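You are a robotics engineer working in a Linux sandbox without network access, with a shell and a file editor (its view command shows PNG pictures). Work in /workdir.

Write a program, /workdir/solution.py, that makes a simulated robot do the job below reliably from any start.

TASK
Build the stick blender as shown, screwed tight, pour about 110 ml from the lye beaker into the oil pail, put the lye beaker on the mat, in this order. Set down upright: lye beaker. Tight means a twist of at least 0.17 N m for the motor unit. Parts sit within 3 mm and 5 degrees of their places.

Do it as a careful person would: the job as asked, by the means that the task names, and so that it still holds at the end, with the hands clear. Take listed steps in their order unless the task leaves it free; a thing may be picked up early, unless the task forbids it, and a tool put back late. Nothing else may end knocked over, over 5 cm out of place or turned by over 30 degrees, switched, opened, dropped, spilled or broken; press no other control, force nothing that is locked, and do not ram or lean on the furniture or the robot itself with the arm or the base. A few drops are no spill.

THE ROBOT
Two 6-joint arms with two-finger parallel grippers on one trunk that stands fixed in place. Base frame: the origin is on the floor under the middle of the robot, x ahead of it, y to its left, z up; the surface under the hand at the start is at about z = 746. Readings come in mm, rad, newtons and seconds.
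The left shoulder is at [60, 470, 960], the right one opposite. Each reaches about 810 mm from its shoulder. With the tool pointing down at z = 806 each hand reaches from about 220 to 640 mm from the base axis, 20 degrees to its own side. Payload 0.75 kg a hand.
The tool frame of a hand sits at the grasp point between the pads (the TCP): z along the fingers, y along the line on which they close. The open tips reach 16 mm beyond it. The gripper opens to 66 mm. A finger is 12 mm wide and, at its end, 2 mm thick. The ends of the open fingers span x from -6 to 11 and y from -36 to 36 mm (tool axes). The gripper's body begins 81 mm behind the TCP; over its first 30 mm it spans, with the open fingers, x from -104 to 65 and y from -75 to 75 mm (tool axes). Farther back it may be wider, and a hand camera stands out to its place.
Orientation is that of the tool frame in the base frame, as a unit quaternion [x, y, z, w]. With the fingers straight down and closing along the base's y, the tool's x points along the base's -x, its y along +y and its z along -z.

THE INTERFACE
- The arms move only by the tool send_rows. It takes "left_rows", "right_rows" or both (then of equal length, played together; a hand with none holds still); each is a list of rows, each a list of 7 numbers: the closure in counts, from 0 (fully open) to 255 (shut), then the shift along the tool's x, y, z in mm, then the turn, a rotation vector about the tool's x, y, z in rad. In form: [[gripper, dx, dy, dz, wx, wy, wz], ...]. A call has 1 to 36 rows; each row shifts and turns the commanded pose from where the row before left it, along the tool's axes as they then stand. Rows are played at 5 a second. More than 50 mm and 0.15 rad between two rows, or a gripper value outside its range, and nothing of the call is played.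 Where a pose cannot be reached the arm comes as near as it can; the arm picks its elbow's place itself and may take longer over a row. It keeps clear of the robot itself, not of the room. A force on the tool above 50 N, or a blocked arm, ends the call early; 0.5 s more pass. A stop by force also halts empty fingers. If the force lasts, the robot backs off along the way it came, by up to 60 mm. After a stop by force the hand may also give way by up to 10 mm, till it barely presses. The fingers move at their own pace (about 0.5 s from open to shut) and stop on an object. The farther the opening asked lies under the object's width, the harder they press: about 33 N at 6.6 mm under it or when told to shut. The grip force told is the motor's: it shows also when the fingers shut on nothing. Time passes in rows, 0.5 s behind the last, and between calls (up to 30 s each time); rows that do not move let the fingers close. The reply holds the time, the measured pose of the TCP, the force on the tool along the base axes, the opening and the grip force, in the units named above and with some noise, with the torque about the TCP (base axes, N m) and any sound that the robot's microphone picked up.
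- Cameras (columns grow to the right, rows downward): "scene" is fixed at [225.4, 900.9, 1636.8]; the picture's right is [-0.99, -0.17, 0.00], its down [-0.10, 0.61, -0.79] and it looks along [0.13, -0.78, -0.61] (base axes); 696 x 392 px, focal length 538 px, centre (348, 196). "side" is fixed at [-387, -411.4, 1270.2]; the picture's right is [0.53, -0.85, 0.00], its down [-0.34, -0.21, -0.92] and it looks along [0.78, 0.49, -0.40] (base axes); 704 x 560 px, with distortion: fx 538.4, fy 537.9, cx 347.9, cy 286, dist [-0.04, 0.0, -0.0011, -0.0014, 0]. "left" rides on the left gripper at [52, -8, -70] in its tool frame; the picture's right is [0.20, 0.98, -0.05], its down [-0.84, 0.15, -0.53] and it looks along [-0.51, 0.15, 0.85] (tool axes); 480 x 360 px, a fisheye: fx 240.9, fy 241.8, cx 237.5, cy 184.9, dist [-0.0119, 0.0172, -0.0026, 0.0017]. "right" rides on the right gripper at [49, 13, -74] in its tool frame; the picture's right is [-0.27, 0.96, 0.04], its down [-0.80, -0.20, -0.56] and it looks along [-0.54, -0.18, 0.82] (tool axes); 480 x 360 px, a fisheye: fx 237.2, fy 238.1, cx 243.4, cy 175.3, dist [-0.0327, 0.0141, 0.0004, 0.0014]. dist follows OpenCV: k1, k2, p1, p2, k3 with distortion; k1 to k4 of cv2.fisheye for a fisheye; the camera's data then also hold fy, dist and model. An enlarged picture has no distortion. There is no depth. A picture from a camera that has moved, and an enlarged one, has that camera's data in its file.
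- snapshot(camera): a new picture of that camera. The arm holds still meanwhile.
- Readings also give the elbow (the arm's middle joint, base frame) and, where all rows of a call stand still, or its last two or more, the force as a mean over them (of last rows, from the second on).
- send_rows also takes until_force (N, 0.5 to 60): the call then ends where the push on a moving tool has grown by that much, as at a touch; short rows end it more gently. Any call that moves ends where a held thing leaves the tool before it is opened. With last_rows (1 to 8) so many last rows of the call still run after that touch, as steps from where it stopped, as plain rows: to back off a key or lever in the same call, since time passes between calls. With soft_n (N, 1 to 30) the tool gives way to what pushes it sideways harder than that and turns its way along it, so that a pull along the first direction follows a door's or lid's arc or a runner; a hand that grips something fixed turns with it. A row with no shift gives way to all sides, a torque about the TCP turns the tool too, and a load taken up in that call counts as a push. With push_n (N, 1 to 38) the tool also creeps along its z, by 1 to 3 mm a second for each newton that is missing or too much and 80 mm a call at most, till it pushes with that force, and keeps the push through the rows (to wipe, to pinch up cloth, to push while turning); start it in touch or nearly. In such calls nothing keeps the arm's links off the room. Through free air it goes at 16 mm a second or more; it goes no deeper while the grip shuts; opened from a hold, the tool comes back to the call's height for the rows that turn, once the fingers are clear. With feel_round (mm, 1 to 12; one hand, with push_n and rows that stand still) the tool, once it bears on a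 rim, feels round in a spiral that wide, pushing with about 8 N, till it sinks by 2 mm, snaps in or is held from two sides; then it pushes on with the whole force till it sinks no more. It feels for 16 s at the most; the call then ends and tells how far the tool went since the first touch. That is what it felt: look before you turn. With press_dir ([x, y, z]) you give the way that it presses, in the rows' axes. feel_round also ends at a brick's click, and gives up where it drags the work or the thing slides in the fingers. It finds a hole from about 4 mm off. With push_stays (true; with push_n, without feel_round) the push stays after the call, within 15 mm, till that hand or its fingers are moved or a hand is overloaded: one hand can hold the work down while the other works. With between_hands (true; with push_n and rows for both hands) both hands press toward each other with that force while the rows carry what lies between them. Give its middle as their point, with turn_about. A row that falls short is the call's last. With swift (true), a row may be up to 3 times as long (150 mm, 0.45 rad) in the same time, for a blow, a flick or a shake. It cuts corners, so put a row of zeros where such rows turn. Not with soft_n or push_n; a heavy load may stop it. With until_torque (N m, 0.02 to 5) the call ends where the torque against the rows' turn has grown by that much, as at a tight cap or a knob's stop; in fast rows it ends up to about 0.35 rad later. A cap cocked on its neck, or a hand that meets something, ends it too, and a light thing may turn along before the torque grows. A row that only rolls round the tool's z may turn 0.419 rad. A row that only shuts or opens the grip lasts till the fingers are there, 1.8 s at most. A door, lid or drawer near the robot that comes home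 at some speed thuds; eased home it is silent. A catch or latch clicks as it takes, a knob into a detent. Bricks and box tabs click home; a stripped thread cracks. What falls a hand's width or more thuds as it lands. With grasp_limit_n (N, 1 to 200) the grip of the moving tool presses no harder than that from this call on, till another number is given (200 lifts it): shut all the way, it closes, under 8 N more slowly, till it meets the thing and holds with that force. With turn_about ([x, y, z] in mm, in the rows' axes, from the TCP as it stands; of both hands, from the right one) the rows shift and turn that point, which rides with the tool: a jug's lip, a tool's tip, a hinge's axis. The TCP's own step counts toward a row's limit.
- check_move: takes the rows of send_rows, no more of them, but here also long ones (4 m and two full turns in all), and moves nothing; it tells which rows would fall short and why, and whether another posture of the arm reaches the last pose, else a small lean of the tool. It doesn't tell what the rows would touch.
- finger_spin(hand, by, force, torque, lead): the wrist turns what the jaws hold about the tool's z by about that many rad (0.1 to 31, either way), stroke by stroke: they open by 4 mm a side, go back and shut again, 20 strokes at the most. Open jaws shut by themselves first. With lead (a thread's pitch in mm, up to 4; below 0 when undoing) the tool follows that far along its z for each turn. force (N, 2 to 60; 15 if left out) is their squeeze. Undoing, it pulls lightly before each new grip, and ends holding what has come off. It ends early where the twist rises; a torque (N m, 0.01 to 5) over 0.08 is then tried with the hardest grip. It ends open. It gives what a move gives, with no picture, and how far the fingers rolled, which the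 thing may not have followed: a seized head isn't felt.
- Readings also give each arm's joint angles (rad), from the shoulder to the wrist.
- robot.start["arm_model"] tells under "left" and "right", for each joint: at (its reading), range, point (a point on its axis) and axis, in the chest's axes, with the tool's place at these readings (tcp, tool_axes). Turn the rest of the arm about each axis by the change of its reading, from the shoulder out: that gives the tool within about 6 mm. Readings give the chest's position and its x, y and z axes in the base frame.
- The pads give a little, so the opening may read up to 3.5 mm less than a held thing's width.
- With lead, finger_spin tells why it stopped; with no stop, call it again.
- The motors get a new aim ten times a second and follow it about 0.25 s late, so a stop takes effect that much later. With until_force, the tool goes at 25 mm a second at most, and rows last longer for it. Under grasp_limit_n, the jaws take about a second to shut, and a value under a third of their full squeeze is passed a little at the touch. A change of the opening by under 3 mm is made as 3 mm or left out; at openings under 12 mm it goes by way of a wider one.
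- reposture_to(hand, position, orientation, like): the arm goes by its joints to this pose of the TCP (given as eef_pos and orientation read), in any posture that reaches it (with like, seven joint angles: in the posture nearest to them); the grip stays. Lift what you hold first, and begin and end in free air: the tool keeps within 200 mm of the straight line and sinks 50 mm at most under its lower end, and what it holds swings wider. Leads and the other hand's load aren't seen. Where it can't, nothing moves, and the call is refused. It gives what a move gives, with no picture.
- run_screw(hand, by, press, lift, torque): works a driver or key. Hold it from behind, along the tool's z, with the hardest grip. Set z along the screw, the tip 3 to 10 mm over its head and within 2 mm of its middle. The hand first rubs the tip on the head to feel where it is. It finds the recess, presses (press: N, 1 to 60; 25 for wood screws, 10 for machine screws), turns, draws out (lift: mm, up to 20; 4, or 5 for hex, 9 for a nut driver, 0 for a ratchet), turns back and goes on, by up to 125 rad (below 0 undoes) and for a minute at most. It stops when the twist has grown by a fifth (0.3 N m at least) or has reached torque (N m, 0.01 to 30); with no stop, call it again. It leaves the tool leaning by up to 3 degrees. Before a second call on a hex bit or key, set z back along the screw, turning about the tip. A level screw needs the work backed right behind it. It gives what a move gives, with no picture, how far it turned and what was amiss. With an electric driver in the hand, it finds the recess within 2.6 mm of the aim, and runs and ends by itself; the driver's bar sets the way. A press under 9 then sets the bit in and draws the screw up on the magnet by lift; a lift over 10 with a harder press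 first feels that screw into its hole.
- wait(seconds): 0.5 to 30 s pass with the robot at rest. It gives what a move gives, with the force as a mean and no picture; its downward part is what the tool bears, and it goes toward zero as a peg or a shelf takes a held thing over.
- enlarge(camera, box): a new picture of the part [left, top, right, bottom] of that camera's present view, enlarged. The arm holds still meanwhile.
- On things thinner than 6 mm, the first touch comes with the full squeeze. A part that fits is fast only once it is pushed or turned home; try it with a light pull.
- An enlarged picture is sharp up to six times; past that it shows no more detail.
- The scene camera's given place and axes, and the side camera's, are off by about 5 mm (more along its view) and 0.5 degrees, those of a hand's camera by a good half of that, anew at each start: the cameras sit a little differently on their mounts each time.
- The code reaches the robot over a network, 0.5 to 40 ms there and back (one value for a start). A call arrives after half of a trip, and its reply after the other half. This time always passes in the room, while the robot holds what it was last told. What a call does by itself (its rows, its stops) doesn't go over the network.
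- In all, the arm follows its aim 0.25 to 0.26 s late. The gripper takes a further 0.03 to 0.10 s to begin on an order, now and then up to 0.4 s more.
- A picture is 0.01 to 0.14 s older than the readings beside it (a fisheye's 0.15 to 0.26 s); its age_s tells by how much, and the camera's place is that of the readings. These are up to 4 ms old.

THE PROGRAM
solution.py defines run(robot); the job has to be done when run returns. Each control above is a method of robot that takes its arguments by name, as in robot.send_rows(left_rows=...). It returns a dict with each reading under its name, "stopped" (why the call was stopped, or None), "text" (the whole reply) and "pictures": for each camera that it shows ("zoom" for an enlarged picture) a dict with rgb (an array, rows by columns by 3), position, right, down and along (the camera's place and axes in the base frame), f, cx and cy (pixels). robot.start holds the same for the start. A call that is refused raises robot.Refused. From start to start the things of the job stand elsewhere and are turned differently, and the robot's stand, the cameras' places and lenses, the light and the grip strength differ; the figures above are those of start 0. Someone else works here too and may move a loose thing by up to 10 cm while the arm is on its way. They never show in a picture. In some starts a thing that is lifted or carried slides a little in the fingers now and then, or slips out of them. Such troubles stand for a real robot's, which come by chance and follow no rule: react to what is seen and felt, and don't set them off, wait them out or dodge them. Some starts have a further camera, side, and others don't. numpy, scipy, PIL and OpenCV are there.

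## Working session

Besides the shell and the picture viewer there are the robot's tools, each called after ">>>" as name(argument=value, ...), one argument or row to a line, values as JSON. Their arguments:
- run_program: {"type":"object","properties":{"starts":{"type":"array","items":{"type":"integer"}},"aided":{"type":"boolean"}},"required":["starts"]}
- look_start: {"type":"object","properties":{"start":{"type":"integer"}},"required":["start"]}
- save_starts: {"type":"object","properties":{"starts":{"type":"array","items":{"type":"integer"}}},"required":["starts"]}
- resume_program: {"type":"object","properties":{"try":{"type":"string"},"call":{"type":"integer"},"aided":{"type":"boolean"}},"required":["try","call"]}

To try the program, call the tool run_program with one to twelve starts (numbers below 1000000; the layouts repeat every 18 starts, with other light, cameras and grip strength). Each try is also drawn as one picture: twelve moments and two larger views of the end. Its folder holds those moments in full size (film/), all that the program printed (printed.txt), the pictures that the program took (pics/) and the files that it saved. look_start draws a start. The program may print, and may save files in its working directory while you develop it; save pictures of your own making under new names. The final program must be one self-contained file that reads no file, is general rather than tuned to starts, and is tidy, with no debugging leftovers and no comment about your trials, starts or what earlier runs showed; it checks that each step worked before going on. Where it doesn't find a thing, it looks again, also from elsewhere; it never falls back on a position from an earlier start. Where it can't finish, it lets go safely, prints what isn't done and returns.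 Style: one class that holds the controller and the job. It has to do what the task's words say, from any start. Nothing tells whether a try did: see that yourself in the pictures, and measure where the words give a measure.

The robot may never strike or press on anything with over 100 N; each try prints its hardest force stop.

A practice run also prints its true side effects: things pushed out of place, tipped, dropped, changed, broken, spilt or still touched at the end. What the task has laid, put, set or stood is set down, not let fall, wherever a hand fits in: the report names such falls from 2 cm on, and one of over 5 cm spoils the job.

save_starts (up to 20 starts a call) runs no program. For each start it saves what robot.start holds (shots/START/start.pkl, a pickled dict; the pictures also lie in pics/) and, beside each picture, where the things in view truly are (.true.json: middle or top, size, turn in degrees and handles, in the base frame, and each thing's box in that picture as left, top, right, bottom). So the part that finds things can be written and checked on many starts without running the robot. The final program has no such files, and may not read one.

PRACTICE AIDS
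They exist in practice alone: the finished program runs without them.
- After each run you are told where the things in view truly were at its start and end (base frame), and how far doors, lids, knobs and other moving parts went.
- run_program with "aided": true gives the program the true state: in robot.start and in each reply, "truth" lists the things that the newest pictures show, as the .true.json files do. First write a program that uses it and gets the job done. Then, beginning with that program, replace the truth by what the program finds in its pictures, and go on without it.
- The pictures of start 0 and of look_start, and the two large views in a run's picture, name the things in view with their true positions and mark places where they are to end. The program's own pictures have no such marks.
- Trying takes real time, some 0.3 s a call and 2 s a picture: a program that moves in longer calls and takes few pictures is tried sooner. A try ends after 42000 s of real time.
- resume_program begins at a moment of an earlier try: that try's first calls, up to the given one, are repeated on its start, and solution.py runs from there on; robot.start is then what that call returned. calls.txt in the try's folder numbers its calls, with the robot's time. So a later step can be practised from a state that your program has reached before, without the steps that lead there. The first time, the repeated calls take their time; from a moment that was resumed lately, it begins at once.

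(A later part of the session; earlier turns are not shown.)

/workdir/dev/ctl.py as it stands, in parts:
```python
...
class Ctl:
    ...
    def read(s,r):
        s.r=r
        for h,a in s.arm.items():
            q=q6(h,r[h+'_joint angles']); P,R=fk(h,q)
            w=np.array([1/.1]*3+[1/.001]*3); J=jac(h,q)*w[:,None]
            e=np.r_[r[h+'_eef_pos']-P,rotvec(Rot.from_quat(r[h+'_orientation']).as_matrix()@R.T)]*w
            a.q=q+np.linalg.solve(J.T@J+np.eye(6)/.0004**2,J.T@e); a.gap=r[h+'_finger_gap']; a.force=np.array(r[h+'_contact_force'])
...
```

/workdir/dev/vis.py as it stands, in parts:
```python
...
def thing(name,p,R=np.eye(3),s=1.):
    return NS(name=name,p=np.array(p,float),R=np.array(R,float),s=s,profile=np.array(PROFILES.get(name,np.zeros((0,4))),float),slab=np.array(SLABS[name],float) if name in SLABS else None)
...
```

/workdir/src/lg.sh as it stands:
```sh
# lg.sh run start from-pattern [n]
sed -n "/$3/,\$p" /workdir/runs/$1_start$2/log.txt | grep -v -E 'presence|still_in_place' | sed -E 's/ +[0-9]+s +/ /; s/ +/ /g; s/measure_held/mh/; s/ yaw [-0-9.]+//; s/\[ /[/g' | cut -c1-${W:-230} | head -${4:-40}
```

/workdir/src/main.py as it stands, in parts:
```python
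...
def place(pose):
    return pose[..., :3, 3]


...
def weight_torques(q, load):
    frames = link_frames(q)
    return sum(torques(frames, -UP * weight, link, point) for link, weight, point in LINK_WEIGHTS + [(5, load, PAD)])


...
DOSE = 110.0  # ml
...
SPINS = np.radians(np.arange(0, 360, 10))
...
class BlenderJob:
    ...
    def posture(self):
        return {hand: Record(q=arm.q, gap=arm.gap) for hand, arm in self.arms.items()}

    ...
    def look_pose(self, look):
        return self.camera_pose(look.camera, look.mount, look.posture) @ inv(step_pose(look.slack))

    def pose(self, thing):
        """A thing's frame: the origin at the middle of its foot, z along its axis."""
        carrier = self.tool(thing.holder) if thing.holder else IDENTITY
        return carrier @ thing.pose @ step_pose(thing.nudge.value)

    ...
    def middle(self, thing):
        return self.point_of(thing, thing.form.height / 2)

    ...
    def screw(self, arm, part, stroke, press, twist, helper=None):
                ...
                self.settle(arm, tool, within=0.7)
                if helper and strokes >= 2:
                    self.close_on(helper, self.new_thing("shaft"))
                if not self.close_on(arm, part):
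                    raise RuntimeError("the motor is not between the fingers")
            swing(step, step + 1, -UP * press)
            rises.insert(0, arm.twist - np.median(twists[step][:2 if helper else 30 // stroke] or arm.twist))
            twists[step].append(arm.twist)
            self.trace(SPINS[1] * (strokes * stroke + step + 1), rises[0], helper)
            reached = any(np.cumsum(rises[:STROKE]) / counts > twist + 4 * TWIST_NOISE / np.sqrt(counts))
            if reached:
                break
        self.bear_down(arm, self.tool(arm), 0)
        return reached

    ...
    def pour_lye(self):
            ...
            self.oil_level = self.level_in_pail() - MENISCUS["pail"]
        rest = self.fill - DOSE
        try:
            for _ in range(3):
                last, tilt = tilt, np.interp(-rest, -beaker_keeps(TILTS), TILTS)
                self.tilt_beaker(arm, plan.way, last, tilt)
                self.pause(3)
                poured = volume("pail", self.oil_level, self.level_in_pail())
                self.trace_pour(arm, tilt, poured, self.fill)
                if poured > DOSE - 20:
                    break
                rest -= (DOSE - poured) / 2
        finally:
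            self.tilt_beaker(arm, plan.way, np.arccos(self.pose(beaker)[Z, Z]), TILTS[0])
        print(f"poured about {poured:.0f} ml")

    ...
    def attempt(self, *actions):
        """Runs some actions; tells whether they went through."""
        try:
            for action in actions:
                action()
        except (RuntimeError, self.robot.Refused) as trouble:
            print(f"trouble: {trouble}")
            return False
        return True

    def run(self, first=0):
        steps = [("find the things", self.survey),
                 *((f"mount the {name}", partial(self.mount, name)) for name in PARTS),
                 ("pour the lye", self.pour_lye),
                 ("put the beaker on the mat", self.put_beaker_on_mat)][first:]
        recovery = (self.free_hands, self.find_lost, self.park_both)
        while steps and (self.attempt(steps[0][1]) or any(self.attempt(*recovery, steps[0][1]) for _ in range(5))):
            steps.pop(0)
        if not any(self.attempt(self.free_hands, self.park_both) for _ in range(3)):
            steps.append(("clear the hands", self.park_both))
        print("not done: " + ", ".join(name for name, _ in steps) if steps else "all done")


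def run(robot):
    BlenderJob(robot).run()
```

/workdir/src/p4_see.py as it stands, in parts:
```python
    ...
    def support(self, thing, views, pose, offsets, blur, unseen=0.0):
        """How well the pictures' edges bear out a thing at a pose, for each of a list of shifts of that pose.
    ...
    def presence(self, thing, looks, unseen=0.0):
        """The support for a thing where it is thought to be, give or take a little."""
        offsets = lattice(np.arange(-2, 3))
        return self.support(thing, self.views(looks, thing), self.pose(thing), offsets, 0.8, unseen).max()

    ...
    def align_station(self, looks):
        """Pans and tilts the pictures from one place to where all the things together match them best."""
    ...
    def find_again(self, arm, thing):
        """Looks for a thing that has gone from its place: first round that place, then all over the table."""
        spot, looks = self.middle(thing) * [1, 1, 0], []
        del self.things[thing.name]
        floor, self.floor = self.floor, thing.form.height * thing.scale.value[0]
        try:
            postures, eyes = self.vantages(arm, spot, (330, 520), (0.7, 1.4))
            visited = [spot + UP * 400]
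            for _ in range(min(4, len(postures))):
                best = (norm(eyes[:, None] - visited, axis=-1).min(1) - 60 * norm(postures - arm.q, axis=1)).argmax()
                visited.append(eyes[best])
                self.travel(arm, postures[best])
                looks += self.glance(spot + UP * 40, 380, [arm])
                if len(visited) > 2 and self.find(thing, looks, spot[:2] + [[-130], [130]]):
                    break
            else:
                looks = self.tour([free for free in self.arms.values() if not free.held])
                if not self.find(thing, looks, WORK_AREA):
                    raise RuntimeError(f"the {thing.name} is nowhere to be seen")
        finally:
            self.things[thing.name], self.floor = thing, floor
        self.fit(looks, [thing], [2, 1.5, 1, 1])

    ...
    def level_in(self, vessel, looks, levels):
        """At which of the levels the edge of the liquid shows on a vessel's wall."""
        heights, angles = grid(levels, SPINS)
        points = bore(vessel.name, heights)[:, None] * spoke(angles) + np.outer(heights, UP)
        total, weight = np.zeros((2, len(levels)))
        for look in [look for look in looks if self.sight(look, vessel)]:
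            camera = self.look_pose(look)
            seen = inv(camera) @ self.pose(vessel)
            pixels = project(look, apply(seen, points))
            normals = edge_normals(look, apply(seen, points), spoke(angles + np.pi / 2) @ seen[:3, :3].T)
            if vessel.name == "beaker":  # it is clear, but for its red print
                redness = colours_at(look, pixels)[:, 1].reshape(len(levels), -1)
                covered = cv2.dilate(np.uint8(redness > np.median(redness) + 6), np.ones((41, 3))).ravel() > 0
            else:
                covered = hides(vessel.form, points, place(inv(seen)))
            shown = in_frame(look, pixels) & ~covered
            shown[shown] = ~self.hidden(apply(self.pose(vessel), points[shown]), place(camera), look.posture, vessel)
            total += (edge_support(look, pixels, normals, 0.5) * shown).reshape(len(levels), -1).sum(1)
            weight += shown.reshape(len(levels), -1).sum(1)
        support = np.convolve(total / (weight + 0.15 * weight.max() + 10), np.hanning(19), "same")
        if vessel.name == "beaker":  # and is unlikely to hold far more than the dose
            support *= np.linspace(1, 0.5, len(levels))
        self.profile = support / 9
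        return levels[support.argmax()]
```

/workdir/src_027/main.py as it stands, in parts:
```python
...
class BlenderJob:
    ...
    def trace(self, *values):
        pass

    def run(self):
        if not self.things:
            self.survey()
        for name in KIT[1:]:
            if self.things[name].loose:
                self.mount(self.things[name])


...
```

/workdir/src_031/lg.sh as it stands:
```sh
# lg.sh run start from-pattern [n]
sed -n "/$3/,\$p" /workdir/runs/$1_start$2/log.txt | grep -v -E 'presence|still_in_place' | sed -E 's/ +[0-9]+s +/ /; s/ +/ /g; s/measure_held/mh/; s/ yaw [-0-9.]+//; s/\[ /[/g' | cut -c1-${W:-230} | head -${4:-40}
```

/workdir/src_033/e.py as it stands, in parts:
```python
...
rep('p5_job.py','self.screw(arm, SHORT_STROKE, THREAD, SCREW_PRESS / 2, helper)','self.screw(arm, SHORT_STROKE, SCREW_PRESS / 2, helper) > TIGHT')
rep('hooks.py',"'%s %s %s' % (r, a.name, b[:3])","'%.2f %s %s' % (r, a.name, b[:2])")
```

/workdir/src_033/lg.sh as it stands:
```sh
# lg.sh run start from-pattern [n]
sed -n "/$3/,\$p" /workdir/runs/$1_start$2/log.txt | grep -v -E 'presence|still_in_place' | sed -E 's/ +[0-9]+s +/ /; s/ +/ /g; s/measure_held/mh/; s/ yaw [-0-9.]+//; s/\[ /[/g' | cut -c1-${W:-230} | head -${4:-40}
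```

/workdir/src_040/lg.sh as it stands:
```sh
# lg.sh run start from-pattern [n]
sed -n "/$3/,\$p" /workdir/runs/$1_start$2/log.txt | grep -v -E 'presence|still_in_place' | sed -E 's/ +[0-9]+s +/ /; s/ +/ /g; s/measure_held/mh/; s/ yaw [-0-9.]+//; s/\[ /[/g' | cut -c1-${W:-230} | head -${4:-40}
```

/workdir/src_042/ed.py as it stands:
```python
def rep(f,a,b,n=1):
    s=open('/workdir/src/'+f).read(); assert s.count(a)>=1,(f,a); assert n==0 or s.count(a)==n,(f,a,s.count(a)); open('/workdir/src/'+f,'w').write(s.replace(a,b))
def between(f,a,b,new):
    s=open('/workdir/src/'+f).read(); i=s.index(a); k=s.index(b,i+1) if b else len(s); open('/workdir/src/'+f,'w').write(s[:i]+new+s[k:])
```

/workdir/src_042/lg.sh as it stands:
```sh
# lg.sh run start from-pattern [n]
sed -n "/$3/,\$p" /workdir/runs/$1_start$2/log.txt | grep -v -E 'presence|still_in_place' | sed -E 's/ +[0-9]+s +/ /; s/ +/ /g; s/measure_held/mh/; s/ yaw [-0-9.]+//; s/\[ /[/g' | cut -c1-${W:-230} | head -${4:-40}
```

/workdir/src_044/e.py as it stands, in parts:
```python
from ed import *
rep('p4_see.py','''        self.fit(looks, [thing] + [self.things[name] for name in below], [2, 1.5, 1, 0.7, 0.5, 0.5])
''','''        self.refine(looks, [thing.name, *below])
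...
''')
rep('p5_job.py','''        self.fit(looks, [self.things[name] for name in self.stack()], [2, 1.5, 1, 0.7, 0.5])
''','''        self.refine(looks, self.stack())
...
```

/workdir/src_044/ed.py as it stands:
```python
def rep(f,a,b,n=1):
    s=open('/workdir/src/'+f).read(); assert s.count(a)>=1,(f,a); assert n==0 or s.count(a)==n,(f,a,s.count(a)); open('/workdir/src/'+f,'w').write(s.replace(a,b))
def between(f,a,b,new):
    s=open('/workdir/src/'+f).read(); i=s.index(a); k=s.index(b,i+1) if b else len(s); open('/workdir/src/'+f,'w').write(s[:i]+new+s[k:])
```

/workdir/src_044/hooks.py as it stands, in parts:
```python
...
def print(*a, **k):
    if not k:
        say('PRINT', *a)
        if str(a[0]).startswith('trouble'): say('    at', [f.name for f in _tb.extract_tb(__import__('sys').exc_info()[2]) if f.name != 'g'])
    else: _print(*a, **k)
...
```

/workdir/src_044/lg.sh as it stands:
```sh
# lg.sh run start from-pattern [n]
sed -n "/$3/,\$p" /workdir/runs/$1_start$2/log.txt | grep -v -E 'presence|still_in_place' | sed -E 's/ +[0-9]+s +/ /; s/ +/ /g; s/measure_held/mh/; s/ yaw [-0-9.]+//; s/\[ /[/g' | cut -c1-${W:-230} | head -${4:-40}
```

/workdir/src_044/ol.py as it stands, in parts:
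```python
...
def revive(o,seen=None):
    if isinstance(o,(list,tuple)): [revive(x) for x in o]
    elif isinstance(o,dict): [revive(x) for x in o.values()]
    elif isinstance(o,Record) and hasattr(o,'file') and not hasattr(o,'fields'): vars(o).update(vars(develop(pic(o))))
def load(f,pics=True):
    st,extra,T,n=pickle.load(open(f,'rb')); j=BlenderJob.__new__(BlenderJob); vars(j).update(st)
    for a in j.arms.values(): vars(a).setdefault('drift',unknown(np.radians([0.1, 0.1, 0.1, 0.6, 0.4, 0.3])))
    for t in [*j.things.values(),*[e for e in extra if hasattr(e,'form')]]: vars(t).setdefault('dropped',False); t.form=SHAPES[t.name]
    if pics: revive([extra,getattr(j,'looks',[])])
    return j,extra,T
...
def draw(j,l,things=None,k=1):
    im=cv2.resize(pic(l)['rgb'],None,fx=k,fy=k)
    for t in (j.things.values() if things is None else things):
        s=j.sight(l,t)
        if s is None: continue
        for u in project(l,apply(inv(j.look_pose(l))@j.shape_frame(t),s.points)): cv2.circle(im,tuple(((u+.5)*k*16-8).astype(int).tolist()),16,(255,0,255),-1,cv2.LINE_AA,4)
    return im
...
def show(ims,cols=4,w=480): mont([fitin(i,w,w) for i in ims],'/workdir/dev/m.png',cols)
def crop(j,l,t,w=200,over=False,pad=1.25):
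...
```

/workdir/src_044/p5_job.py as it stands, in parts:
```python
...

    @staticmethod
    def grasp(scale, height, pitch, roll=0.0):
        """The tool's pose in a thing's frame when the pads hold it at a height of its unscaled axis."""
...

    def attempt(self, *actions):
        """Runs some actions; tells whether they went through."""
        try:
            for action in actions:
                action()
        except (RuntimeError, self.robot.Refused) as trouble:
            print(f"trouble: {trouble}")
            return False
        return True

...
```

View /workdir/dev/m.png

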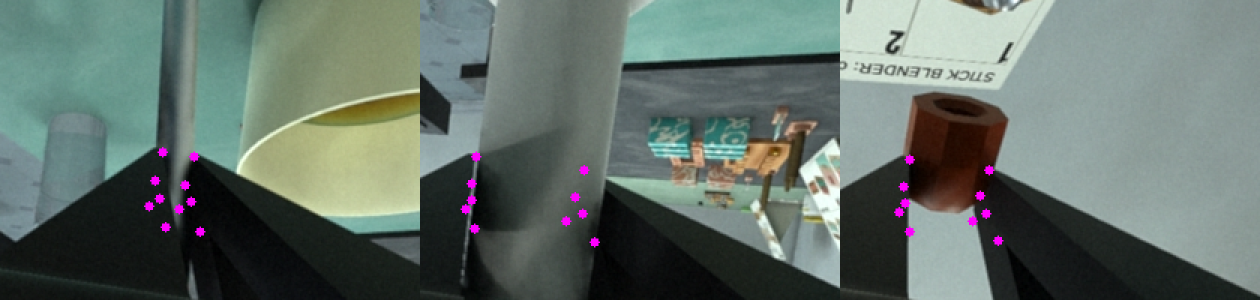

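```bash
cd /workdir/src && sed -n '/pour_lye/,$p' ../runs/044_start92/log.txt | sed -E 's/ +[0-9]+s +/ /; s/ +/ /g' | cut -c1-150 | grep -E 'pail|plan_pour|pour tilt'; grep -h -E 'presence pail' ../runs/044_*/log.txt | awk '{printf "%s ", $5}'; echo; grep -h 'pour tilt' ../runs/044_start9[37]/log.txt | cut -c1-250; W=170 sh lg.sh 044 96 '=== rod' 6;  W=170 sh lg.sh 044 96 '=== coupling' 5
```

```text
655 plan_pour 1.34 [ 2.09 -0.87 25. ] 
663 presence pail 0.23/0.66 n=4 083
674 find pail True 085
674 find_again pail [ 420.9 -190.5 47.6] tilt 0.0 | true-est [-1.2 0.4 0.4] tilt 0 yaw -153.0 
674 still_in_place pail [ 420.9 -190.5 47.6] tilt 0.0 | true-est [-1.2 0.4 0.4] tilt 0 yaw -153.0 
675 plan_pour 1.34 [ 2.09 -0.87 25. ] 
683 presence pail 0.26/0.66 n=4 087
694 find pail True 088
694 find_again pail [ 420.7 -190.3 47.6] tilt 0.0 | true-est [-1. 0.3 0.4] tilt 0 yaw -153.0 
694 still_in_place pail [ 420.7 -190.3 47.6] tilt 0.0 | true-est [-1. 0.3 0.4] tilt 0 yaw -153.0 
695 plan_pour 1.34 [ 2.09 -0.87 25. ] 
704 presence pail 0.18/0.66 n=4 090
704 still_in_place pail [ 419.6 -189.9 47.6] tilt 0.0 | true-est [ 0.1 -0.1 0.4] tilt 0 yaw -153.0 
714 level_in pail 35.2 peak 0.31 092
722 level_in pail 41.5 peak 0.31 093
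722 pour tilt 84.6 (84.3) poured 116.7 fill 120.0 pics 226 true tilt 83 [{'n': 722}, {'n': 722}]
0.52/0.63 0.50/0.60 0.44/0.63 0.53/0.54 0.23/0.66 0.26/0.66 0.18/0.66 0.65/0.69 0.51/0.67 0.46/0.63 0.60/0.66 0.70/0.69 0.55/0.59 0.61/0.64 
663 2209s   pour tilt 84.3 (83.8) poured 102.8 fill 120.9 pics 209 true tilt 84 [{'n': 663}, {'n': 663}]
651 2214s   pour tilt 84.5 (84.5) poured 120.7 fill 120.2 pics 202 true tilt 84 [{'n': 651}, {'n': 651}]
95 mount =========== rod 021_mount.pkl
95 choose_grasp coupling margin 6.0 left cost 2.36 pitch 1.10 q [-0.81 0.99 0.82 0. 0.89 -0.16]
95 choose_grasp coupling margin 6.0 left cost 2.36 pitch 1.10 q [-0.81 0.99 0.82 0. 0.89 -0.16]
120 lift W 9.8 
123 carry_over coupling [540. 450. 0.] 028
127 mh n=3 pad [-1.4 -0.7 13.4] coupling [542.3 448.3 57.1] tilt 0.1 | true-est [1.1 -0.1 2.9] tilt 0 029 foot [317.2 353.5 -120.5] 
302 mount =========== coupling 051_mount.pkl
302 choose_grasp coupling margin 6.0 left cost 0.64 pitch 1.10 q [0.19 0.74 1.32 -0.53 1.31 2.1 ]
319 find coupling True 054
319 find_again coupling [545.6 450.7 10.4] tilt 0.0 | true-est [0.8 -0.5 -0.4] tilt 0 
319 choose_grasp coupling margin 6.0 left cost 0.64 pitch 1.10 q [-0.21 0.52 1.74 0.55 0.79 -1.53]
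```

```bash
cd /workdir/src && cat > t8.py <<'E'
from ol import *
j,(t,L,_),T=load('/workdir/runs/044_start92/st/090_presence.pkl')
print([(l.camera.name,round(j.presence(t,[l]),2),round(j.presence(t,[l],1)-j.presence(t,[l]),2)) for l in L])
show([draw(j,l,[t]) for l in L],4,330)
E
rm -f ../dev/m.png; python t8.py
```

```text
[('scene', np.float64(0.0), np.float64(1.0)), ('side', np.float64(0.4), np.float64(0.37)), ('left', np.float64(0.18), np.float64(0.3)), ('right', np.float64(0.14), np.float64(0.24))]
```

View /workdir/dev/m.png

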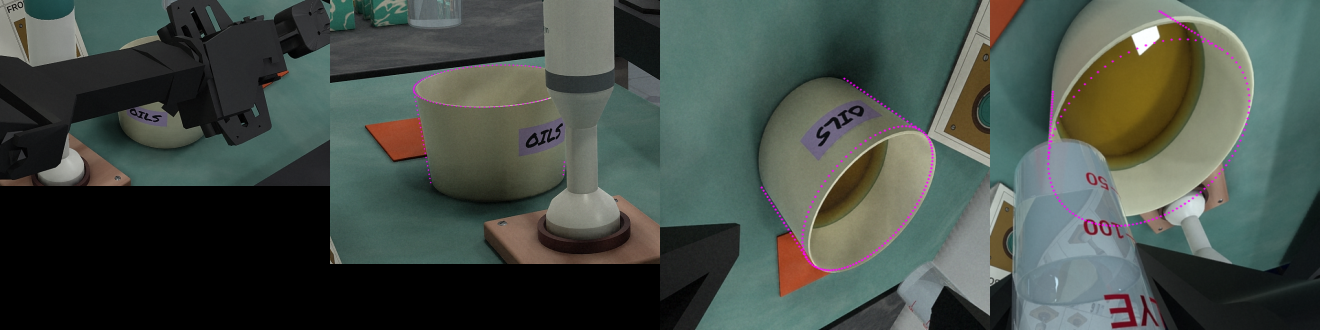

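```bash
cd /workdir/src && cat > t11.py <<'E'
from ol import *
from multiprocessing import Pool
def one(d):
    out=[];seen=set()
    for f in sorted(glob.glob(d+'/st/*_presence.pkl'))[10:]:
        j,(t,L,*u),T=load(f,False)
        if not u or u[0] or not L or L[0].file in seen: continue
        seen.add(L[0].file); j.things={k:v for k,v in j.things.items() if not v.holder}
        for l in L:
            if l.camera.arm:
                revive(l); j.align_station([l]); dist=norm(place(j.look_pose(l))-j.middle(t))
                out.append((norm(l.slack[3:])*dist,np.degrees(norm(l.slack[3:])),d[-9:]+'/'+os.path.basename(f)[:3],t.name,l.camera.name,l.posture[l.camera.name].q,j.presence(t,[l]),l.camera.arm.load))
    return out
R=sum(Pool(2).map(one,[d for d in glob.glob('/workdir/runs/04[24]*') if '122' not in d]),[])
print(len(R),np.percentile([r[0] for r in R],[50,75,90,97,99]))
for r in sorted([r for r in R if r[6]>.2],key=lambda r:-r[0])[:22]: print('%.1fmm %.1fdeg'%r[:2],*r[2:6],'%.2f'%r[6],weight_torques(r[5],r[7])[3:])
E
time python t11.py
```

```text
368 [0.99 1.6  2.32 4.12 7.7 ]
9.3mm 1.9deg 2_start87/082 battery left [-0.31  0.43  1.23  0.1   1.48  0.42] 0.66 [-0.02  0.1   0.01]
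8.3mm 2.0deg 4_start92/087 pail right [ 0.28  0.14  1.88  0.72  0.83 -1.21] 0.30 [-0.47  0.16  0.01]
8.2mm 1.3deg 4_start92/096 mat left [-1.33  0.87  0.9   0.62  0.77 -0.2 ] 0.49 [-0.22  0.35  0.05]
7.7mm 1.9deg 4_start92/090 pail right [ 0.28  0.14  1.87  0.71  0.82 -1.21] 0.34 [-0.47  0.17  0.01]
7.7mm 1.9deg 4_start92/083 pail right [ 0.29  0.14  1.88  0.72  0.82 -1.22] 0.30 [-0.47  0.17  0.01]
5.0mm 1.1deg 4_start92/080 beaker right [ 0.76  0.23  1.69  0.51  1.27 -2.06] 0.53 [-0.36 -0.1  -0.02]
4.8mm 0.9deg 2_start85/087 mat left [-1.26  0.85  0.98  0.43  0.65 -0.97] 0.64 [-0.21  0.39 -0.03]
4.7mm 0.8deg 4_start92/090 pail left [-1.42  0.57  1.33  0.83  0.94 -0.12] 0.51 [-0.32  0.15  0.08]
4.5mm 0.8deg 2_start87/071 battery left [-0.81  0.11  1.73  0.41  1.23 -2.44] 0.57 [-0.3  -0.05 -0.04]
4.4mm 1.6deg 4_start92/028 rod left [-0.88  0.26  1.91 -0.91  0.79  1.63] 0.47 [ 0.35 -0.03  0.  ]
4.3mm 0.7deg 2_start87/105 mat left [-1.36  0.77  1.09  0.67  0.68 -0.9 ] 0.71 [-0.26  0.3   0.01]
4.1mm 1.2deg 4_start94/077 pail right [ 0.6   0.11  2.43  1.87  0.88 -2.44] 0.29 [-0.42 -0.74  0.01]
4.0mm 0.6deg 4_start92/083 pail left [-1.45  0.53  1.12  0.52  1.17 -1.2 ] 0.52 [-0.37  0.2  -0.01]
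3.8mm 0.9deg 4_start92/024 rod left [-0.81  0.16  1.8  -0.53  1.06  1.  ] 0.47 [ 0.32  0.09 -0.02]
3.8mm 1.6deg 4_start96/058 coupling left [-0.21  0.54  1.74  0.57  0.77 -1.55] 0.60 [-0.25  0.01  0.  ]
3.7mm 0.6deg 4_start92/087 pail left [-1.37  0.44  1.35  0.51  0.92 -1.17] 0.53 [-0.31  0.25 -0.02]
3.7mm 1.3deg 2_start87/027 rod left [-0.79  0.73  1.01  0.06  0.74 -0.16] 0.40 [-0.04  0.47 -0.  ]
3.6mm 1.4deg 4_start92/082 beaker right [ 0.83  0.48  1.71  0.67  1.23 -2.16] 0.60 [-0.37 -0.26 -0.  ]
3.5mm 1.4deg 2_start78/055 coupling left [-0.21  0.56  1.71  0.55  0.83 -1.62] 0.62 [-0.26 -0.02  0.  ]
3.4mm 0.8deg 4_start96/090 pail left [-1.22  0.64  1.14  0.09  0.87 -1.8 ] 0.51 [-0.15  0.27 -0.05]
3.2mm 0.5deg 2_start79/091 mat left [-1.39  0.85  0.85  0.51  0.74 -1.73] 0.73 [-0.3   0.34 -0.07]
3.0mm 0.4deg 4_start96/098 mat left [-1.36  0.83  0.93  0.54  0.79 -1.43] 0.57 [-0.31  0.29 -0.04]
real	0m27.543s
user	0m46.053s
sys	0m2.818s
```

```bash
cd /workdir/src && grep -l -i crack ../runs/*/log.txt ../runs/*/printed.txt 2>/dev/null | head -3; python - <<'E'
from ed import *
rep('p5_job.py','''            self.trace(SPINS[1] * (strokes * stroke + step + 1), rises[0], helper)
''','')
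rep('p5_job.py','''            if reached:
                break
        self.bear_down''','''            if reached:
                print(f"the motor takes a twist of about {rises[0]:.2f} N m")
                break
        self.bear_down''')
rep('p5_job.py','''                self.trace_pour(arm, tilt, poured, self.fill)
''','')
rep('p5_job.py','''print(f"poured about {poured:.0f} ml")''','''print(f"the pail has taken about {poured:.0f} ml of the beaker's {self.fill:.0f} ml")''')
rep('p4_see.py','''        self.profile = support / 9
''','')
rep('p4_see.py','''        spot, looks = self.middle(thing) * [1, 1, 0], []
''','''        print(f"looking for the {thing.name}")
        spot, looks = self.middle(thing) * [1, 1, 0], []
''')
rep('p5_job.py','def run(self, first=0):','def run(self):')
rep('p5_job.py','self.put_beaker_on_mat)][first:]','self.put_beaker_on_mat)]')
rep('p5_job.py','''        except (RuntimeError, self.robot.Refused) as trouble:
''','''        except Exception as trouble:  # whatever it is, the hands are still to be freed
''')
E
cat > inject.py <<'E'
import sys
s=open('main.py').read()
def rep(a,b):
    global s
    assert s.count(a)==1,a
    s=s.replace(a,b)
rep("            reached = any(","            self.trace(SPINS[1] * (strokes * stroke + step + 1), rises[0], helper)\n            reached = any(")
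rep("                if poured > DOSE","                self.trace_pour(arm, tilt, poured, self.fill)\n                if poured > DOSE")
rep("        return levels[support.argmax()]","        self.profile = support / 9\n        return levels[support.argmax()]")
rep("def run(self):","def run(self, first=0):")
rep("self.put_beaker_on_mat)]","self.put_beaker_on_mat)][first:]")
open('../solution.py','w').write(s+''.join(open(f).read() for f in ['hooks.py']+sys.argv[1:]))
E
cat > build.sh <<'E'
cd /workdir/src; cat p1_geo.py p2_vis.py p3_ctl.py p4_see.py p5_job.py > main.py
if [ "$1" = final ]; then cp main.py ../solution.py; else python inject.py $1; fi
python lint.py; awk 'length>120' main.py
E
sh build.sh final; sed -n 1,58p main.py; grep -n -i -E 'truth|trace|debug|start [0-9]|trial|open\(' main.py; grep -c '' ../solution.py
```

```text
LINT unused {'attempt.self'}
"""Builds the stick blender in its jig, pours lye into the oil pail and sets the beaker on the mat.

The arms and cameras are first calibrated against the things on the table. Each thing is then found,
followed and checked by fitting its outline to the edges in several pictures.

Lengths are in mm, angles in rad, forces in N. Poses are 4 x 4 matrices, and most helpers take whole
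stacks of them. The world frame is the robot's base frame, raised to the table top.
"""
import itertools
from functools import partial
from types import SimpleNamespace as Record

import cv2
import numpy as np
from numpy.linalg import inv, norm
from scipy.sparse.csgraph import dijkstra
from scipy.spatial.transform import Rotation

# ---------------------------------------------------------------------------------------- geometry

X, Y, Z = 0, 1, 2
UP = np.array([0.0, 0.0, 1.0])
IDENTITY = np.eye(4)


def unit(vectors):
    return vectors / (norm(vectors, axis=-1, keepdims=True) + 1e-12)


def turn(axis, angle):
    i, j = (axis + 1) % 3, (axis + 2) % 3
    pose = np.zeros(np.shape(angle) + (4, 4)) + IDENTITY
    pose[..., i, i] = pose[..., j, j] = np.cos(angle)
    pose[..., j, i] = np.sin(angle)
    pose[..., i, j] = -np.sin(angle)
    return pose


def shift(offset):
    pose = np.zeros(np.shape(offset)[:-1] + (4, 4)) + IDENTITY
    pose[..., :3, 3] = offset
    return pose


def step_pose(step):
    """The pose of a step, which is a shift followed by a rotation vector."""
    pose = shift(step[..., :3])
    pose[..., :3, :3] = Rotation.from_rotvec(step[..., 3:]).as_matrix()
    return pose


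def step_between(start, end):
    """The step from one pose to another, in the axes of the first."""
    change = inv(start) @ end
    return np.concatenate([change[..., :3, 3], Rotation.from_matrix(change[..., :3, :3]).as_rotvec()], -1)


def poses_between(start, end, shares):
1986
```

```bash
cd /workdir/src && python - <<'E'
from ed import *
rep('p5_job.py','''    def attempt(self, *actions):''','''    @staticmethod
    def attempt(*actions):''')
E
sh build.sh final; python -c "import ast;ast.parse(open('/workdir/solution.py').read())"
```

```text
(no output)
```

>>> run_program(
  starts=[200,201,202,203,204,205,206,207,208,209,210,211],
)

```text
start 200: the program ran to its end; ended at 876 s after 679 calls; force stops 0; side effects: none; picture: runs/045_start200/film.png
truly, at the start (base frame, mm): beater rod middle [248.0, 30.0, 809.0], turned 85.0 degrees; blender shaft middle [503.0, 218.0, 806.0], turned -123.0 degrees; drive coupling middle [537.0, -5.0, 747.0], turned 113.0 degrees; motor unit middle [309.0, 206.0, 764.0], turned 104.0 degrees; battery pack middle [432.0, 126.0, 761.0], turned -83.0 degrees; lye beaker middle [227.0, -91.0, 784.0], turned 21.0 degrees; oil pail middle [417.0, -188.0, 785.0], turned -153.0 degrees; mat top [445.0, -343.0, 740.0], turned -85.0 degrees
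truly, at the end (base frame, mm): beater rod middle [396.0, 4.0, 833.0], turned -155.0 degrees; blender shaft middle [396.0, 4.0, 822.0], turned 173.0 degrees; drive coupling middle [396.0, 4.0, 906.0], turned 162.0 degrees; motor unit middle [396.0, 4.0, 942.0], turned 40.0 degrees; battery pack middle [396.0, 4.0, 1018.0], turned -114.0 degrees; lye beaker middle [446.0, -342.0, 787.0], turned -55.0 degrees; oil pail middle [417.0, -188.0, 785.0], turned -153.0 degrees; mat top [445.0, -343.0, 740.0], turned -85.0 degrees
the motor takes a twist of about 0.10 N m
the motor takes a twist of about 0.74 N m
the pail has taken about 115 ml of the beaker's 120 ml
all done

start 201: the program ran to its end; ended at 889 s after 673 calls; force stops 0; side effects: none; picture: runs/045_start201/film.png
truly, at the start (base frame, mm): beater rod middle [270.0, 382.0, 822.0], turned 62.0 degrees; blender shaft middle [263.0, 10.0, 819.0], turned -174.0 degrees; drive coupling middle [425.0, 392.0, 759.0], turned 95.0 degrees; motor unit middle [454.0, 273.0, 776.0], turned -17.0 degrees; battery pack middle [300.0, 90.0, 773.0], turned -52.0 degrees; lye beaker middle [345.0, -174.0, 797.0], turned 52.0 degrees; oil pail middle [483.0, -119.0, 797.0], turned 90.0 degrees; mat top [520.0, -259.0, 752.0], turned -80.0 degrees
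truly, at the end (base frame, mm): beater rod middle [442.0, 83.0, 846.0], turned -122.0 degrees; blender shaft middle [442.0, 83.0, 835.0], turned -41.0 degrees; drive coupling middle [442.0, 83.0, 920.0], turned 6.0 degrees; motor unit middle [442.0, 83.0, 956.0], turned 43.0 degrees; battery pack middle [442.0, 83.0, 1033.0], turned -82.0 degrees; lye beaker middle [522.0, -257.0, 800.0], turned 19.0 degrees; oil pail middle [483.0, -119.0, 797.0], turned 90.0 degrees; mat top [520.0, -259.0, 752.0], turned -80.0 degrees
the motor takes a twist of about 0.13 N m
the motor takes a twist of about 0.53 N m
the pail has taken about 110 ml of the beaker's 120 ml
all done

start 202: the program ran to its end; ended at 868 s after 685 calls; force stops 0; side effects: none; picture: runs/045_start202/film.png
truly, at the start (base frame, mm): beater rod middle [354.0, 220.0, 811.0], turned -168.0 degrees; blender shaft middle [359.0, 115.0, 808.0], turned 111.0 degrees; drive coupling middle [566.0, -102.0, 748.0], turned 51.0 degrees; motor unit middle [545.0, 411.0, 765.0], turned -49.0 degrees; battery pack middle [472.0, 138.0, 762.0], turned 9.0 degrees; lye beaker middle [487.0, -225.0, 785.0], turned -83.0 degrees; oil pail middle [317.0, -84.0, 785.0], turned -139.0 degrees; mat top [427.0, -355.0, 740.0], turned -98.0 degrees; mint card middle [426.0, -911.0, 762.0], turned -98.0 degrees; mint soap bar middle [339.0, -954.0, 763.0], turned -98.0 degrees; mint soap bar middle [235.0, -939.0, 763.0], turned -97.0 degrees; mint soap bar middle [330.0, -1013.0, 763.0], turned -95.0 degrees; mint soap bar middle [226.0, -998.0, 763.0], turned -101.0 degrees
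truly, at the end (base frame, mm): beater rod middle [458.0, -6.0, 835.0], turned -168.0 degrees; blender shaft middle [459.0, -6.0, 824.0], turned 6.0 degrees; drive coupling middle [459.0, -6.0, 910.0], turned 102.0 degrees; motor unit middle [459.0, -6.0, 946.0], turned 42.0 degrees; battery pack middle [459.0, -6.0, 1024.0], turned 79.0 degrees; lye beaker middle [426.0, -355.0, 788.0], turned -92.0 degrees; oil pail middle [317.0, -84.0, 785.0], turned -139.0 degrees; mat top [427.0, -355.0, 740.0], turned -98.0 degrees
the motor takes a twist of about 0.17 N m
the motor takes a twist of about 0.61 N m
the pail has taken about 114 ml of the beaker's 120 ml
all done

start 203: the program ran to its end; ended at 871 s after 678 calls; force stops 0; side effects: none; picture: runs/045_start203/film.png
truly, at the start (base frame, mm): beater rod middle [547.0, 163.0, 819.0], turned 12.0 degrees; blender shaft middle [377.0, 418.0, 816.0], turned 173.0 degrees; drive coupling middle [287.0, 57.0, 753.0], turned -41.0 degrees; motor unit middle [352.0, 179.0, 771.0], turned 25.0 degrees; battery pack middle [435.0, 297.0, 768.0], turned 42.0 degrees; lye beaker middle [378.0, -345.0, 790.0], turned 168.0 degrees; oil pail middle [521.0, -45.0, 790.0], turned -96.0 degrees; mat top [541.0, -260.0, 746.0], turned -76.0 degrees
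truly, at the end (base frame, mm): beater rod middle [439.0, 75.0, 844.0], turned 99.0 degrees; blender shaft middle [439.0, 74.0, 833.0], turned -174.0 degrees; drive coupling middle [439.0, 75.0, 922.0], turned -9.0 degrees; motor unit middle [439.0, 74.0, 959.0], turned 113.0 degrees; battery pack middle [439.0, 75.0, 1039.0], turned 172.0 degrees; lye beaker middle [543.0, -260.0, 793.0], turned 117.0 degrees; oil pail middle [521.0, -45.0, 790.0], turned -96.0 degrees; mat top [541.0, -260.0, 746.0], turned -76.0 degrees
looking for the motor
the motor takes a twist of about 0.28 N m
the motor takes a twist of about 0.75 N m
the pail has taken about 118 ml of the beaker's 120 ml
all done

start 204: the program ran to its end; ended at 994 s after 770 calls; force stops 0; side effects: none; picture: runs/045_start204/film.png
truly, at the start (base frame, mm): beater rod middle [221.0, 93.0, 812.0], turned -22.0 degrees; blender shaft middle [301.0, 182.0, 808.0], turned 154.0 degrees; drive coupling middle [522.0, -27.0, 746.0], turned 136.0 degrees; motor unit middle [382.0, 320.0, 764.0], turned -142.0 degrees; battery pack middle [254.0, 327.0, 761.0], turned -139.0 degrees; lye beaker middle [521.0, -154.0, 783.0], turned -22.0 degrees; oil pail middle [347.0, -193.0, 783.0], turned 109.0 degrees; mat top [459.0, -362.0, 739.0], turned -87.0 degrees
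truly, at the end (base frame, mm): beater rod middle [420.0, -14.0, 837.0], turned -91.0 degrees; blender shaft middle [420.0, -14.0, 825.0], turned 90.0 degrees; drive coupling middle [420.0, -14.0, 913.0], turned 86.0 degrees; motor unit middle [420.0, -14.0, 951.0], turned -9.0 degrees; battery pack middle [420.0, -14.0, 1030.0], turned -109.0 degrees; lye beaker middle [458.0, -360.0, 786.0], turned -22.0 degrees; oil pail middle [347.0, -193.0, 783.0], turned 109.0 degrees; mat top [459.0, -362.0, 739.0], turned -87.0 degrees
the motor takes a twist of about 0.27 N m
the motor takes a twist of about 0.49 N m
the pail has taken about 108 ml of the beaker's 120 ml
all done

start 205: the program ran to its end; ended at 859 s after 655 calls; force stops 0; side effects: none; picture: runs/045_start205/film.png
truly, at the start (base frame, mm): beater rod middle [285.0, 263.0, 807.0], turned 43.0 degrees; blender shaft middle [498.0, 362.0, 804.0], turned 1.0 degrees; drive coupling middle [389.0, 90.0, 747.0], turned 75.0 degrees; motor unit middle [474.0, 96.0, 763.0], turned -47.0 degrees; battery pack middle [406.0, 253.0, 760.0], turned 118.0 degrees; lye beaker middle [343.0, -202.0, 785.0], turned 110.0 degrees; oil pail middle [275.0, -1.0, 785.0], turned -21.0 degrees; mat top [433.0, -373.0, 740.0], turned -92.0 degrees
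truly, at the end (base frame, mm): beater rod middle [424.0, -23.0, 830.0], turned 69.0 degrees; blender shaft middle [425.0, -22.0, 820.0], turned -87.0 degrees; drive coupling middle [424.0, -23.0, 902.0], turned 147.0 degrees; motor unit middle [425.0, -22.0, 936.0], turned 104.0 degrees; battery pack middle [425.0, -22.0, 1010.0], turned 128.0 degrees; lye beaker middle [432.0, -374.0, 788.0], turned 66.0 degrees; oil pail middle [275.0, -1.0, 785.0], turned -21.0 degrees; mat top [433.0, -373.0, 740.0], turned -92.0 degrees
the motor takes a twist of about 0.22 N m
the motor takes a twist of about 0.75 N m
the pail has taken about 115 ml of the beaker's 120 ml
all done

start 206: the program ran to its end; ended at 1019 s after 772 calls; force stops 0; side effects: none; picture: runs/045_start206/film.png
truly, at the start (base frame, mm): beater rod middle [270.0, 173.0, 824.0], turned 81.0 degrees; blender shaft middle [222.0, 299.0, 821.0], turned 151.0 degrees; drive coupling middle [345.0, 517.0, 758.0], turned 26.0 degrees; motor unit middle [321.0, 320.0, 776.0], turned 86.0 degrees; battery pack middle [478.0, 336.0, 773.0], turned -147.0 degrees; lye beaker middle [373.0, -148.0, 795.0], turned -110.0 degrees; oil pail middle [453.0, 34.0, 795.0], turned 20.0 degrees; mat top [521.0, -146.0, 750.0], turned -79.0 degrees
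truly, at the end (base frame, mm): beater rod middle [434.0, 194.0, 850.0], turned -156.0 degrees; blender shaft middle [435.0, 193.0, 838.0], turned 8.0 degrees; drive coupling middle [434.0, 194.0, 928.0], turned -101.0 degrees; motor unit middle [435.0, 193.0, 966.0], turned 172.0 degrees; battery pack middle [435.0, 193.0, 1047.0], turned -147.0 degrees; lye beaker middle [525.0, -147.0, 798.0], turned -145.0 degrees; oil pail middle [453.0, 34.0, 795.0], turned 20.0 degrees; mat top [521.0, -146.0, 750.0], turned -79.0 degrees
the motor takes a twist of about 0.18 N m
the motor takes a twist of about 0.82 N m
the pail has taken about 115 ml of the beaker's 120 ml
looking for the beaker
all done

start 207: the program ran to its end; ended at 912 s after 718 calls; force stops 0; side effects: none; picture: runs/045_start207/film.png
truly, at the start (base frame, mm): beater rod middle [340.0, 188.0, 810.0], turned -169.0 degrees; blender shaft middle [628.0, 298.0, 808.0], turned 31.0 degrees; drive coupling middle [519.0, 48.0, 751.0], turned 96.0 degrees; motor unit middle [403.0, 74.0, 767.0], turned -172.0 degrees; battery pack middle [349.0, -34.0, 764.0], turned 53.0 degrees; lye beaker middle [371.0, -383.0, 789.0], turned 128.0 degrees; oil pail middle [385.0, -212.0, 790.0], turned 67.0 degrees; mat top [477.0, -415.0, 745.0], turned -94.0 degrees
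truly, at the end (base frame, mm): beater rod middle [479.0, -65.0, 833.0], turned 84.0 degrees; blender shaft middle [479.0, -65.0, 823.0], turned -139.0 degrees; drive coupling middle [479.0, -65.0, 902.0], turned 151.0 degrees; motor unit middle [479.0, -65.0, 936.0], turned 50.0 degrees; battery pack middle [479.0, -65.0, 1008.0], turned 113.0 degrees; lye beaker middle [477.0, -414.0, 792.0], turned 135.0 degrees; oil pail middle [385.0, -212.0, 790.0], turned 67.0 degrees; mat top [477.0, -415.0, 745.0], turned -94.0 degrees
the motor takes a twist of about 0.14 N m
the motor takes a twist of about 0.46 N m
the pail has taken about 119 ml of the beaker's 119 ml
all done

start 208: the program ran to its end; ended at 918 s after 694 calls; force stops 0; side effects: none; picture: runs/045_start208/film.png
truly, at the start (base frame, mm): beater rod middle [535.0, 19.0, 818.0], turned 11.0 degrees; blender shaft middle [347.0, 346.0, 815.0], turned -179.0 degrees; drive coupling middle [296.0, 68.0, 758.0], turned 47.0 degrees; motor unit middle [445.0, 463.0, 774.0], turned -63.0 degrees; battery pack middle [434.0, 187.0, 771.0], turned -54.0 degrees; lye beaker middle [298.0, -99.0, 796.0], turned 30.0 degrees; oil pail middle [478.0, -100.0, 796.0], turned -125.0 degrees; mat top [430.0, -313.0, 752.0], turned -94.0 degrees
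truly, at the end (base frame, mm): beater rod middle [435.0, 38.0, 840.0], turned -20.0 degrees; blender shaft middle [436.0, 37.0, 830.0], turned -127.0 degrees; drive coupling middle [435.0, 38.0, 910.0], turned 25.0 degrees; motor unit middle [436.0, 37.0, 944.0], turned -57.0 degrees; battery pack middle [436.0, 37.0, 1016.0], turned 15.0 degrees; lye beaker middle [433.0, -311.0, 799.0], turned 19.0 degrees; oil pail middle [478.0, -100.0, 796.0], turned -125.0 degrees; mat top [430.0, -313.0, 752.0], turned -94.0 degrees
the motor takes a twist of about 0.43 N m
the pail has taken about 113 ml of the beaker's 121 ml
all done

start 209: the program ran to its end; ended at 958 s after 737 calls; force stops 0; side effects: none; picture: runs/045_start209/film.png
truly, at the start (base frame, mm): beater rod middle [504.0, 419.0, 816.0], turned 82.0 degrees; blender shaft middle [491.0, 278.0, 813.0], turned -104.0 degrees; drive coupling middle [295.0, 259.0, 754.0], turned 180.0 degrees; motor unit middle [400.0, 219.0, 771.0], turned 98.0 degrees; battery pack middle [642.0, 479.0, 768.0], turned 176.0 degrees; lye beaker middle [372.0, -131.0, 791.0], turned -179.0 degrees; oil pail middle [598.0, -34.0, 791.0], turned -172.0 degrees; mat top [567.0, -206.0, 747.0], turned -83.0 degrees
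truly, at the end (base frame, mm): beater rod middle [507.0, 139.0, 840.0], turned 164.0 degrees; blender shaft middle [506.0, 139.0, 829.0], turned 134.0 degrees; drive coupling middle [507.0, 139.0, 914.0], turned -176.0 degrees; motor unit middle [506.0, 139.0, 950.0], turned 71.0 degrees; battery pack middle [506.0, 139.0, 1026.0], turned 145.0 degrees; lye beaker middle [568.0, -204.0, 794.0], turned 141.0 degrees; oil pail middle [598.0, -34.0, 791.0], turned -172.0 degrees; mat top [567.0, -206.0, 747.0], turned -83.0 degrees
the motor takes a twist of about 0.25 N m
the motor takes a twist of about 0.65 N m
the pail has taken about 117 ml of the beaker's 119 ml
all done

start 210: the program ran to its end; ended at 921 s after 710 calls; force stops 0; side effects: none; picture: runs/045_start210/film.png
truly, at the start (base frame, mm): beater rod middle [455.0, 211.0, 820.0], turned -151.0 degrees; blender shaft middle [365.0, 121.0, 817.0], turned -27.0 degrees; drive coupling middle [307.0, 42.0, 760.0], turned 15.0 degrees; motor unit middle [371.0, 300.0, 776.0], turned 166.0 degrees; battery pack middle [533.0, 170.0, 773.0], turned 161.0 degrees; lye beaker middle [605.0, -109.0, 798.0], turned -132.0 degrees; oil pail middle [388.0, -94.0, 798.0], turned -160.0 degrees; mat top [564.0, -322.0, 753.0], turned -83.0 degrees
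truly, at the end (base frame, mm): beater rod middle [502.0, 24.0, 843.0], turned -132.0 degrees; blender shaft middle [502.0, 24.0, 832.0], turned -180.0 degrees; drive coupling middle [502.0, 24.0, 913.0], turned 55.0 degrees; motor unit middle [502.0, 24.0, 947.0], turned 111.0 degrees; battery pack middle [502.0, 24.0, 1020.0], turned 147.0 degrees; lye beaker middle [565.0, -320.0, 801.0], turned -108.0 degrees; oil pail middle [388.0, -94.0, 798.0], turned -160.0 degrees; mat top [564.0, -322.0, 753.0], turned -83.0 degrees
looking for the motor
the motor takes a twist of about 0.30 N m
the motor takes a twist of about 0.45 N m
the pail has taken about 122 ml of the beaker's 120 ml
all done

start 211: the program ran to its end; ended at 982 s after 750 calls; force stops 0; side effects: none; picture: runs/045_start211/film.png
truly, at the start (base frame, mm): beater rod middle [546.0, 289.0, 807.0], turned 113.0 degrees; blender shaft middle [454.0, 259.0, 804.0], turned -55.0 degrees; drive coupling middle [347.0, 21.0, 746.0], turned -26.0 degrees; motor unit middle [565.0, -9.0, 763.0], turned -103.0 degrees; battery pack middle [276.0, 49.0, 760.0], turned 70.0 degrees; lye beaker middle [286.0, -332.0, 784.0], turned -173.0 degrees; oil pail middle [380.0, -131.0, 784.0], turned -8.0 degrees; mat top [427.0, -317.0, 740.0], turned -95.0 degrees
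truly, at the end (base frame, mm): beater rod middle [436.0, 33.0, 830.0], turned 134.0 degrees; blender shaft middle [436.0, 33.0, 819.0], turned -122.0 degrees; drive coupling middle [436.0, 33.0, 901.0], turned 10.0 degrees; motor unit middle [436.0, 33.0, 935.0], turned 90.0 degrees; battery pack middle [436.0, 33.0, 1009.0], turned 172.0 degrees; lye beaker middle [424.0, -313.0, 787.0], turned 175.0 degrees; oil pail middle [380.0, -131.0, 784.0], turned -8.0 degrees; mat top [427.0, -317.0, 740.0], turned -95.0 degrees
the motor takes a twist of about 0.19 N m
the motor takes a twist of about 0.55 N m
the pail has taken about 117 ml of the beaker's 119 ml
all done
```

View /workdir/runs/045_start210/film.png

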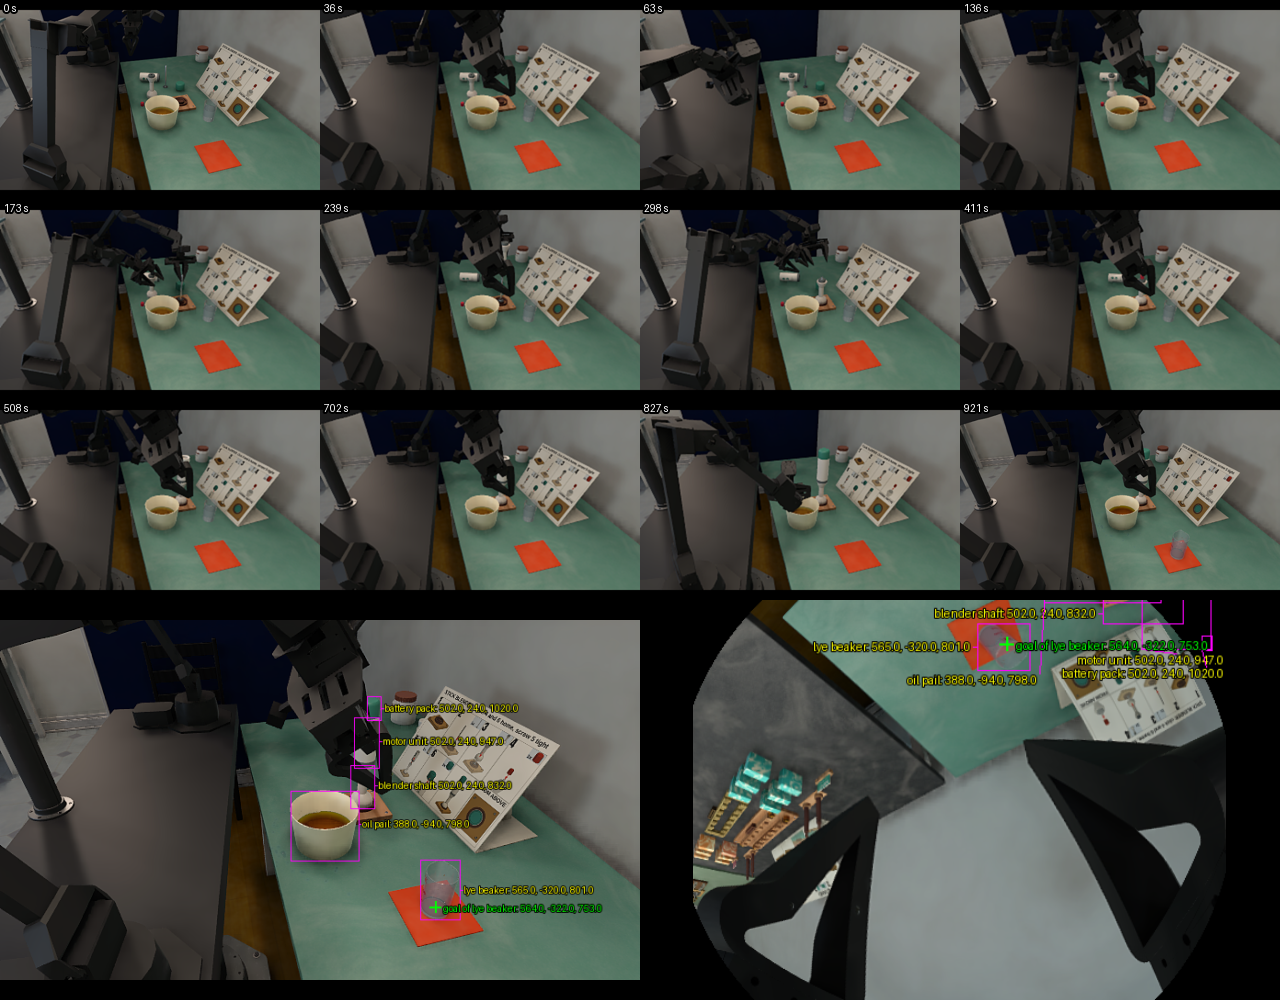

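```bash
cd /workdir/src && cat > t12.py <<'E'
from ol import *
ims=[]
for s in (92,93,97,99,116,96):
    f=sorted(glob.glob(f'/workdir/runs/044_start{s}/st/*_presence.pkl'))
    for g in f[::-1]:
        j,(t,L,*u),T=load(g,False)
        if t.name=='beaker': break
    revive(L); J=load(glob.glob(f'/workdir/runs/044_start{s}/st/*_end.pkl')[0],False)[0]; t.pose=J.pose(J.things['beaker']); t.nudge.value[:]=0
    for l in L:
        if l.camera.name!='scene' or len(L)<3: ims.append(crop(j,l,t,300,pad=1.1))
show(ims,4,300)
E
rm -f ../dev/m.png; python t12.py
```

```text
(no output)
```

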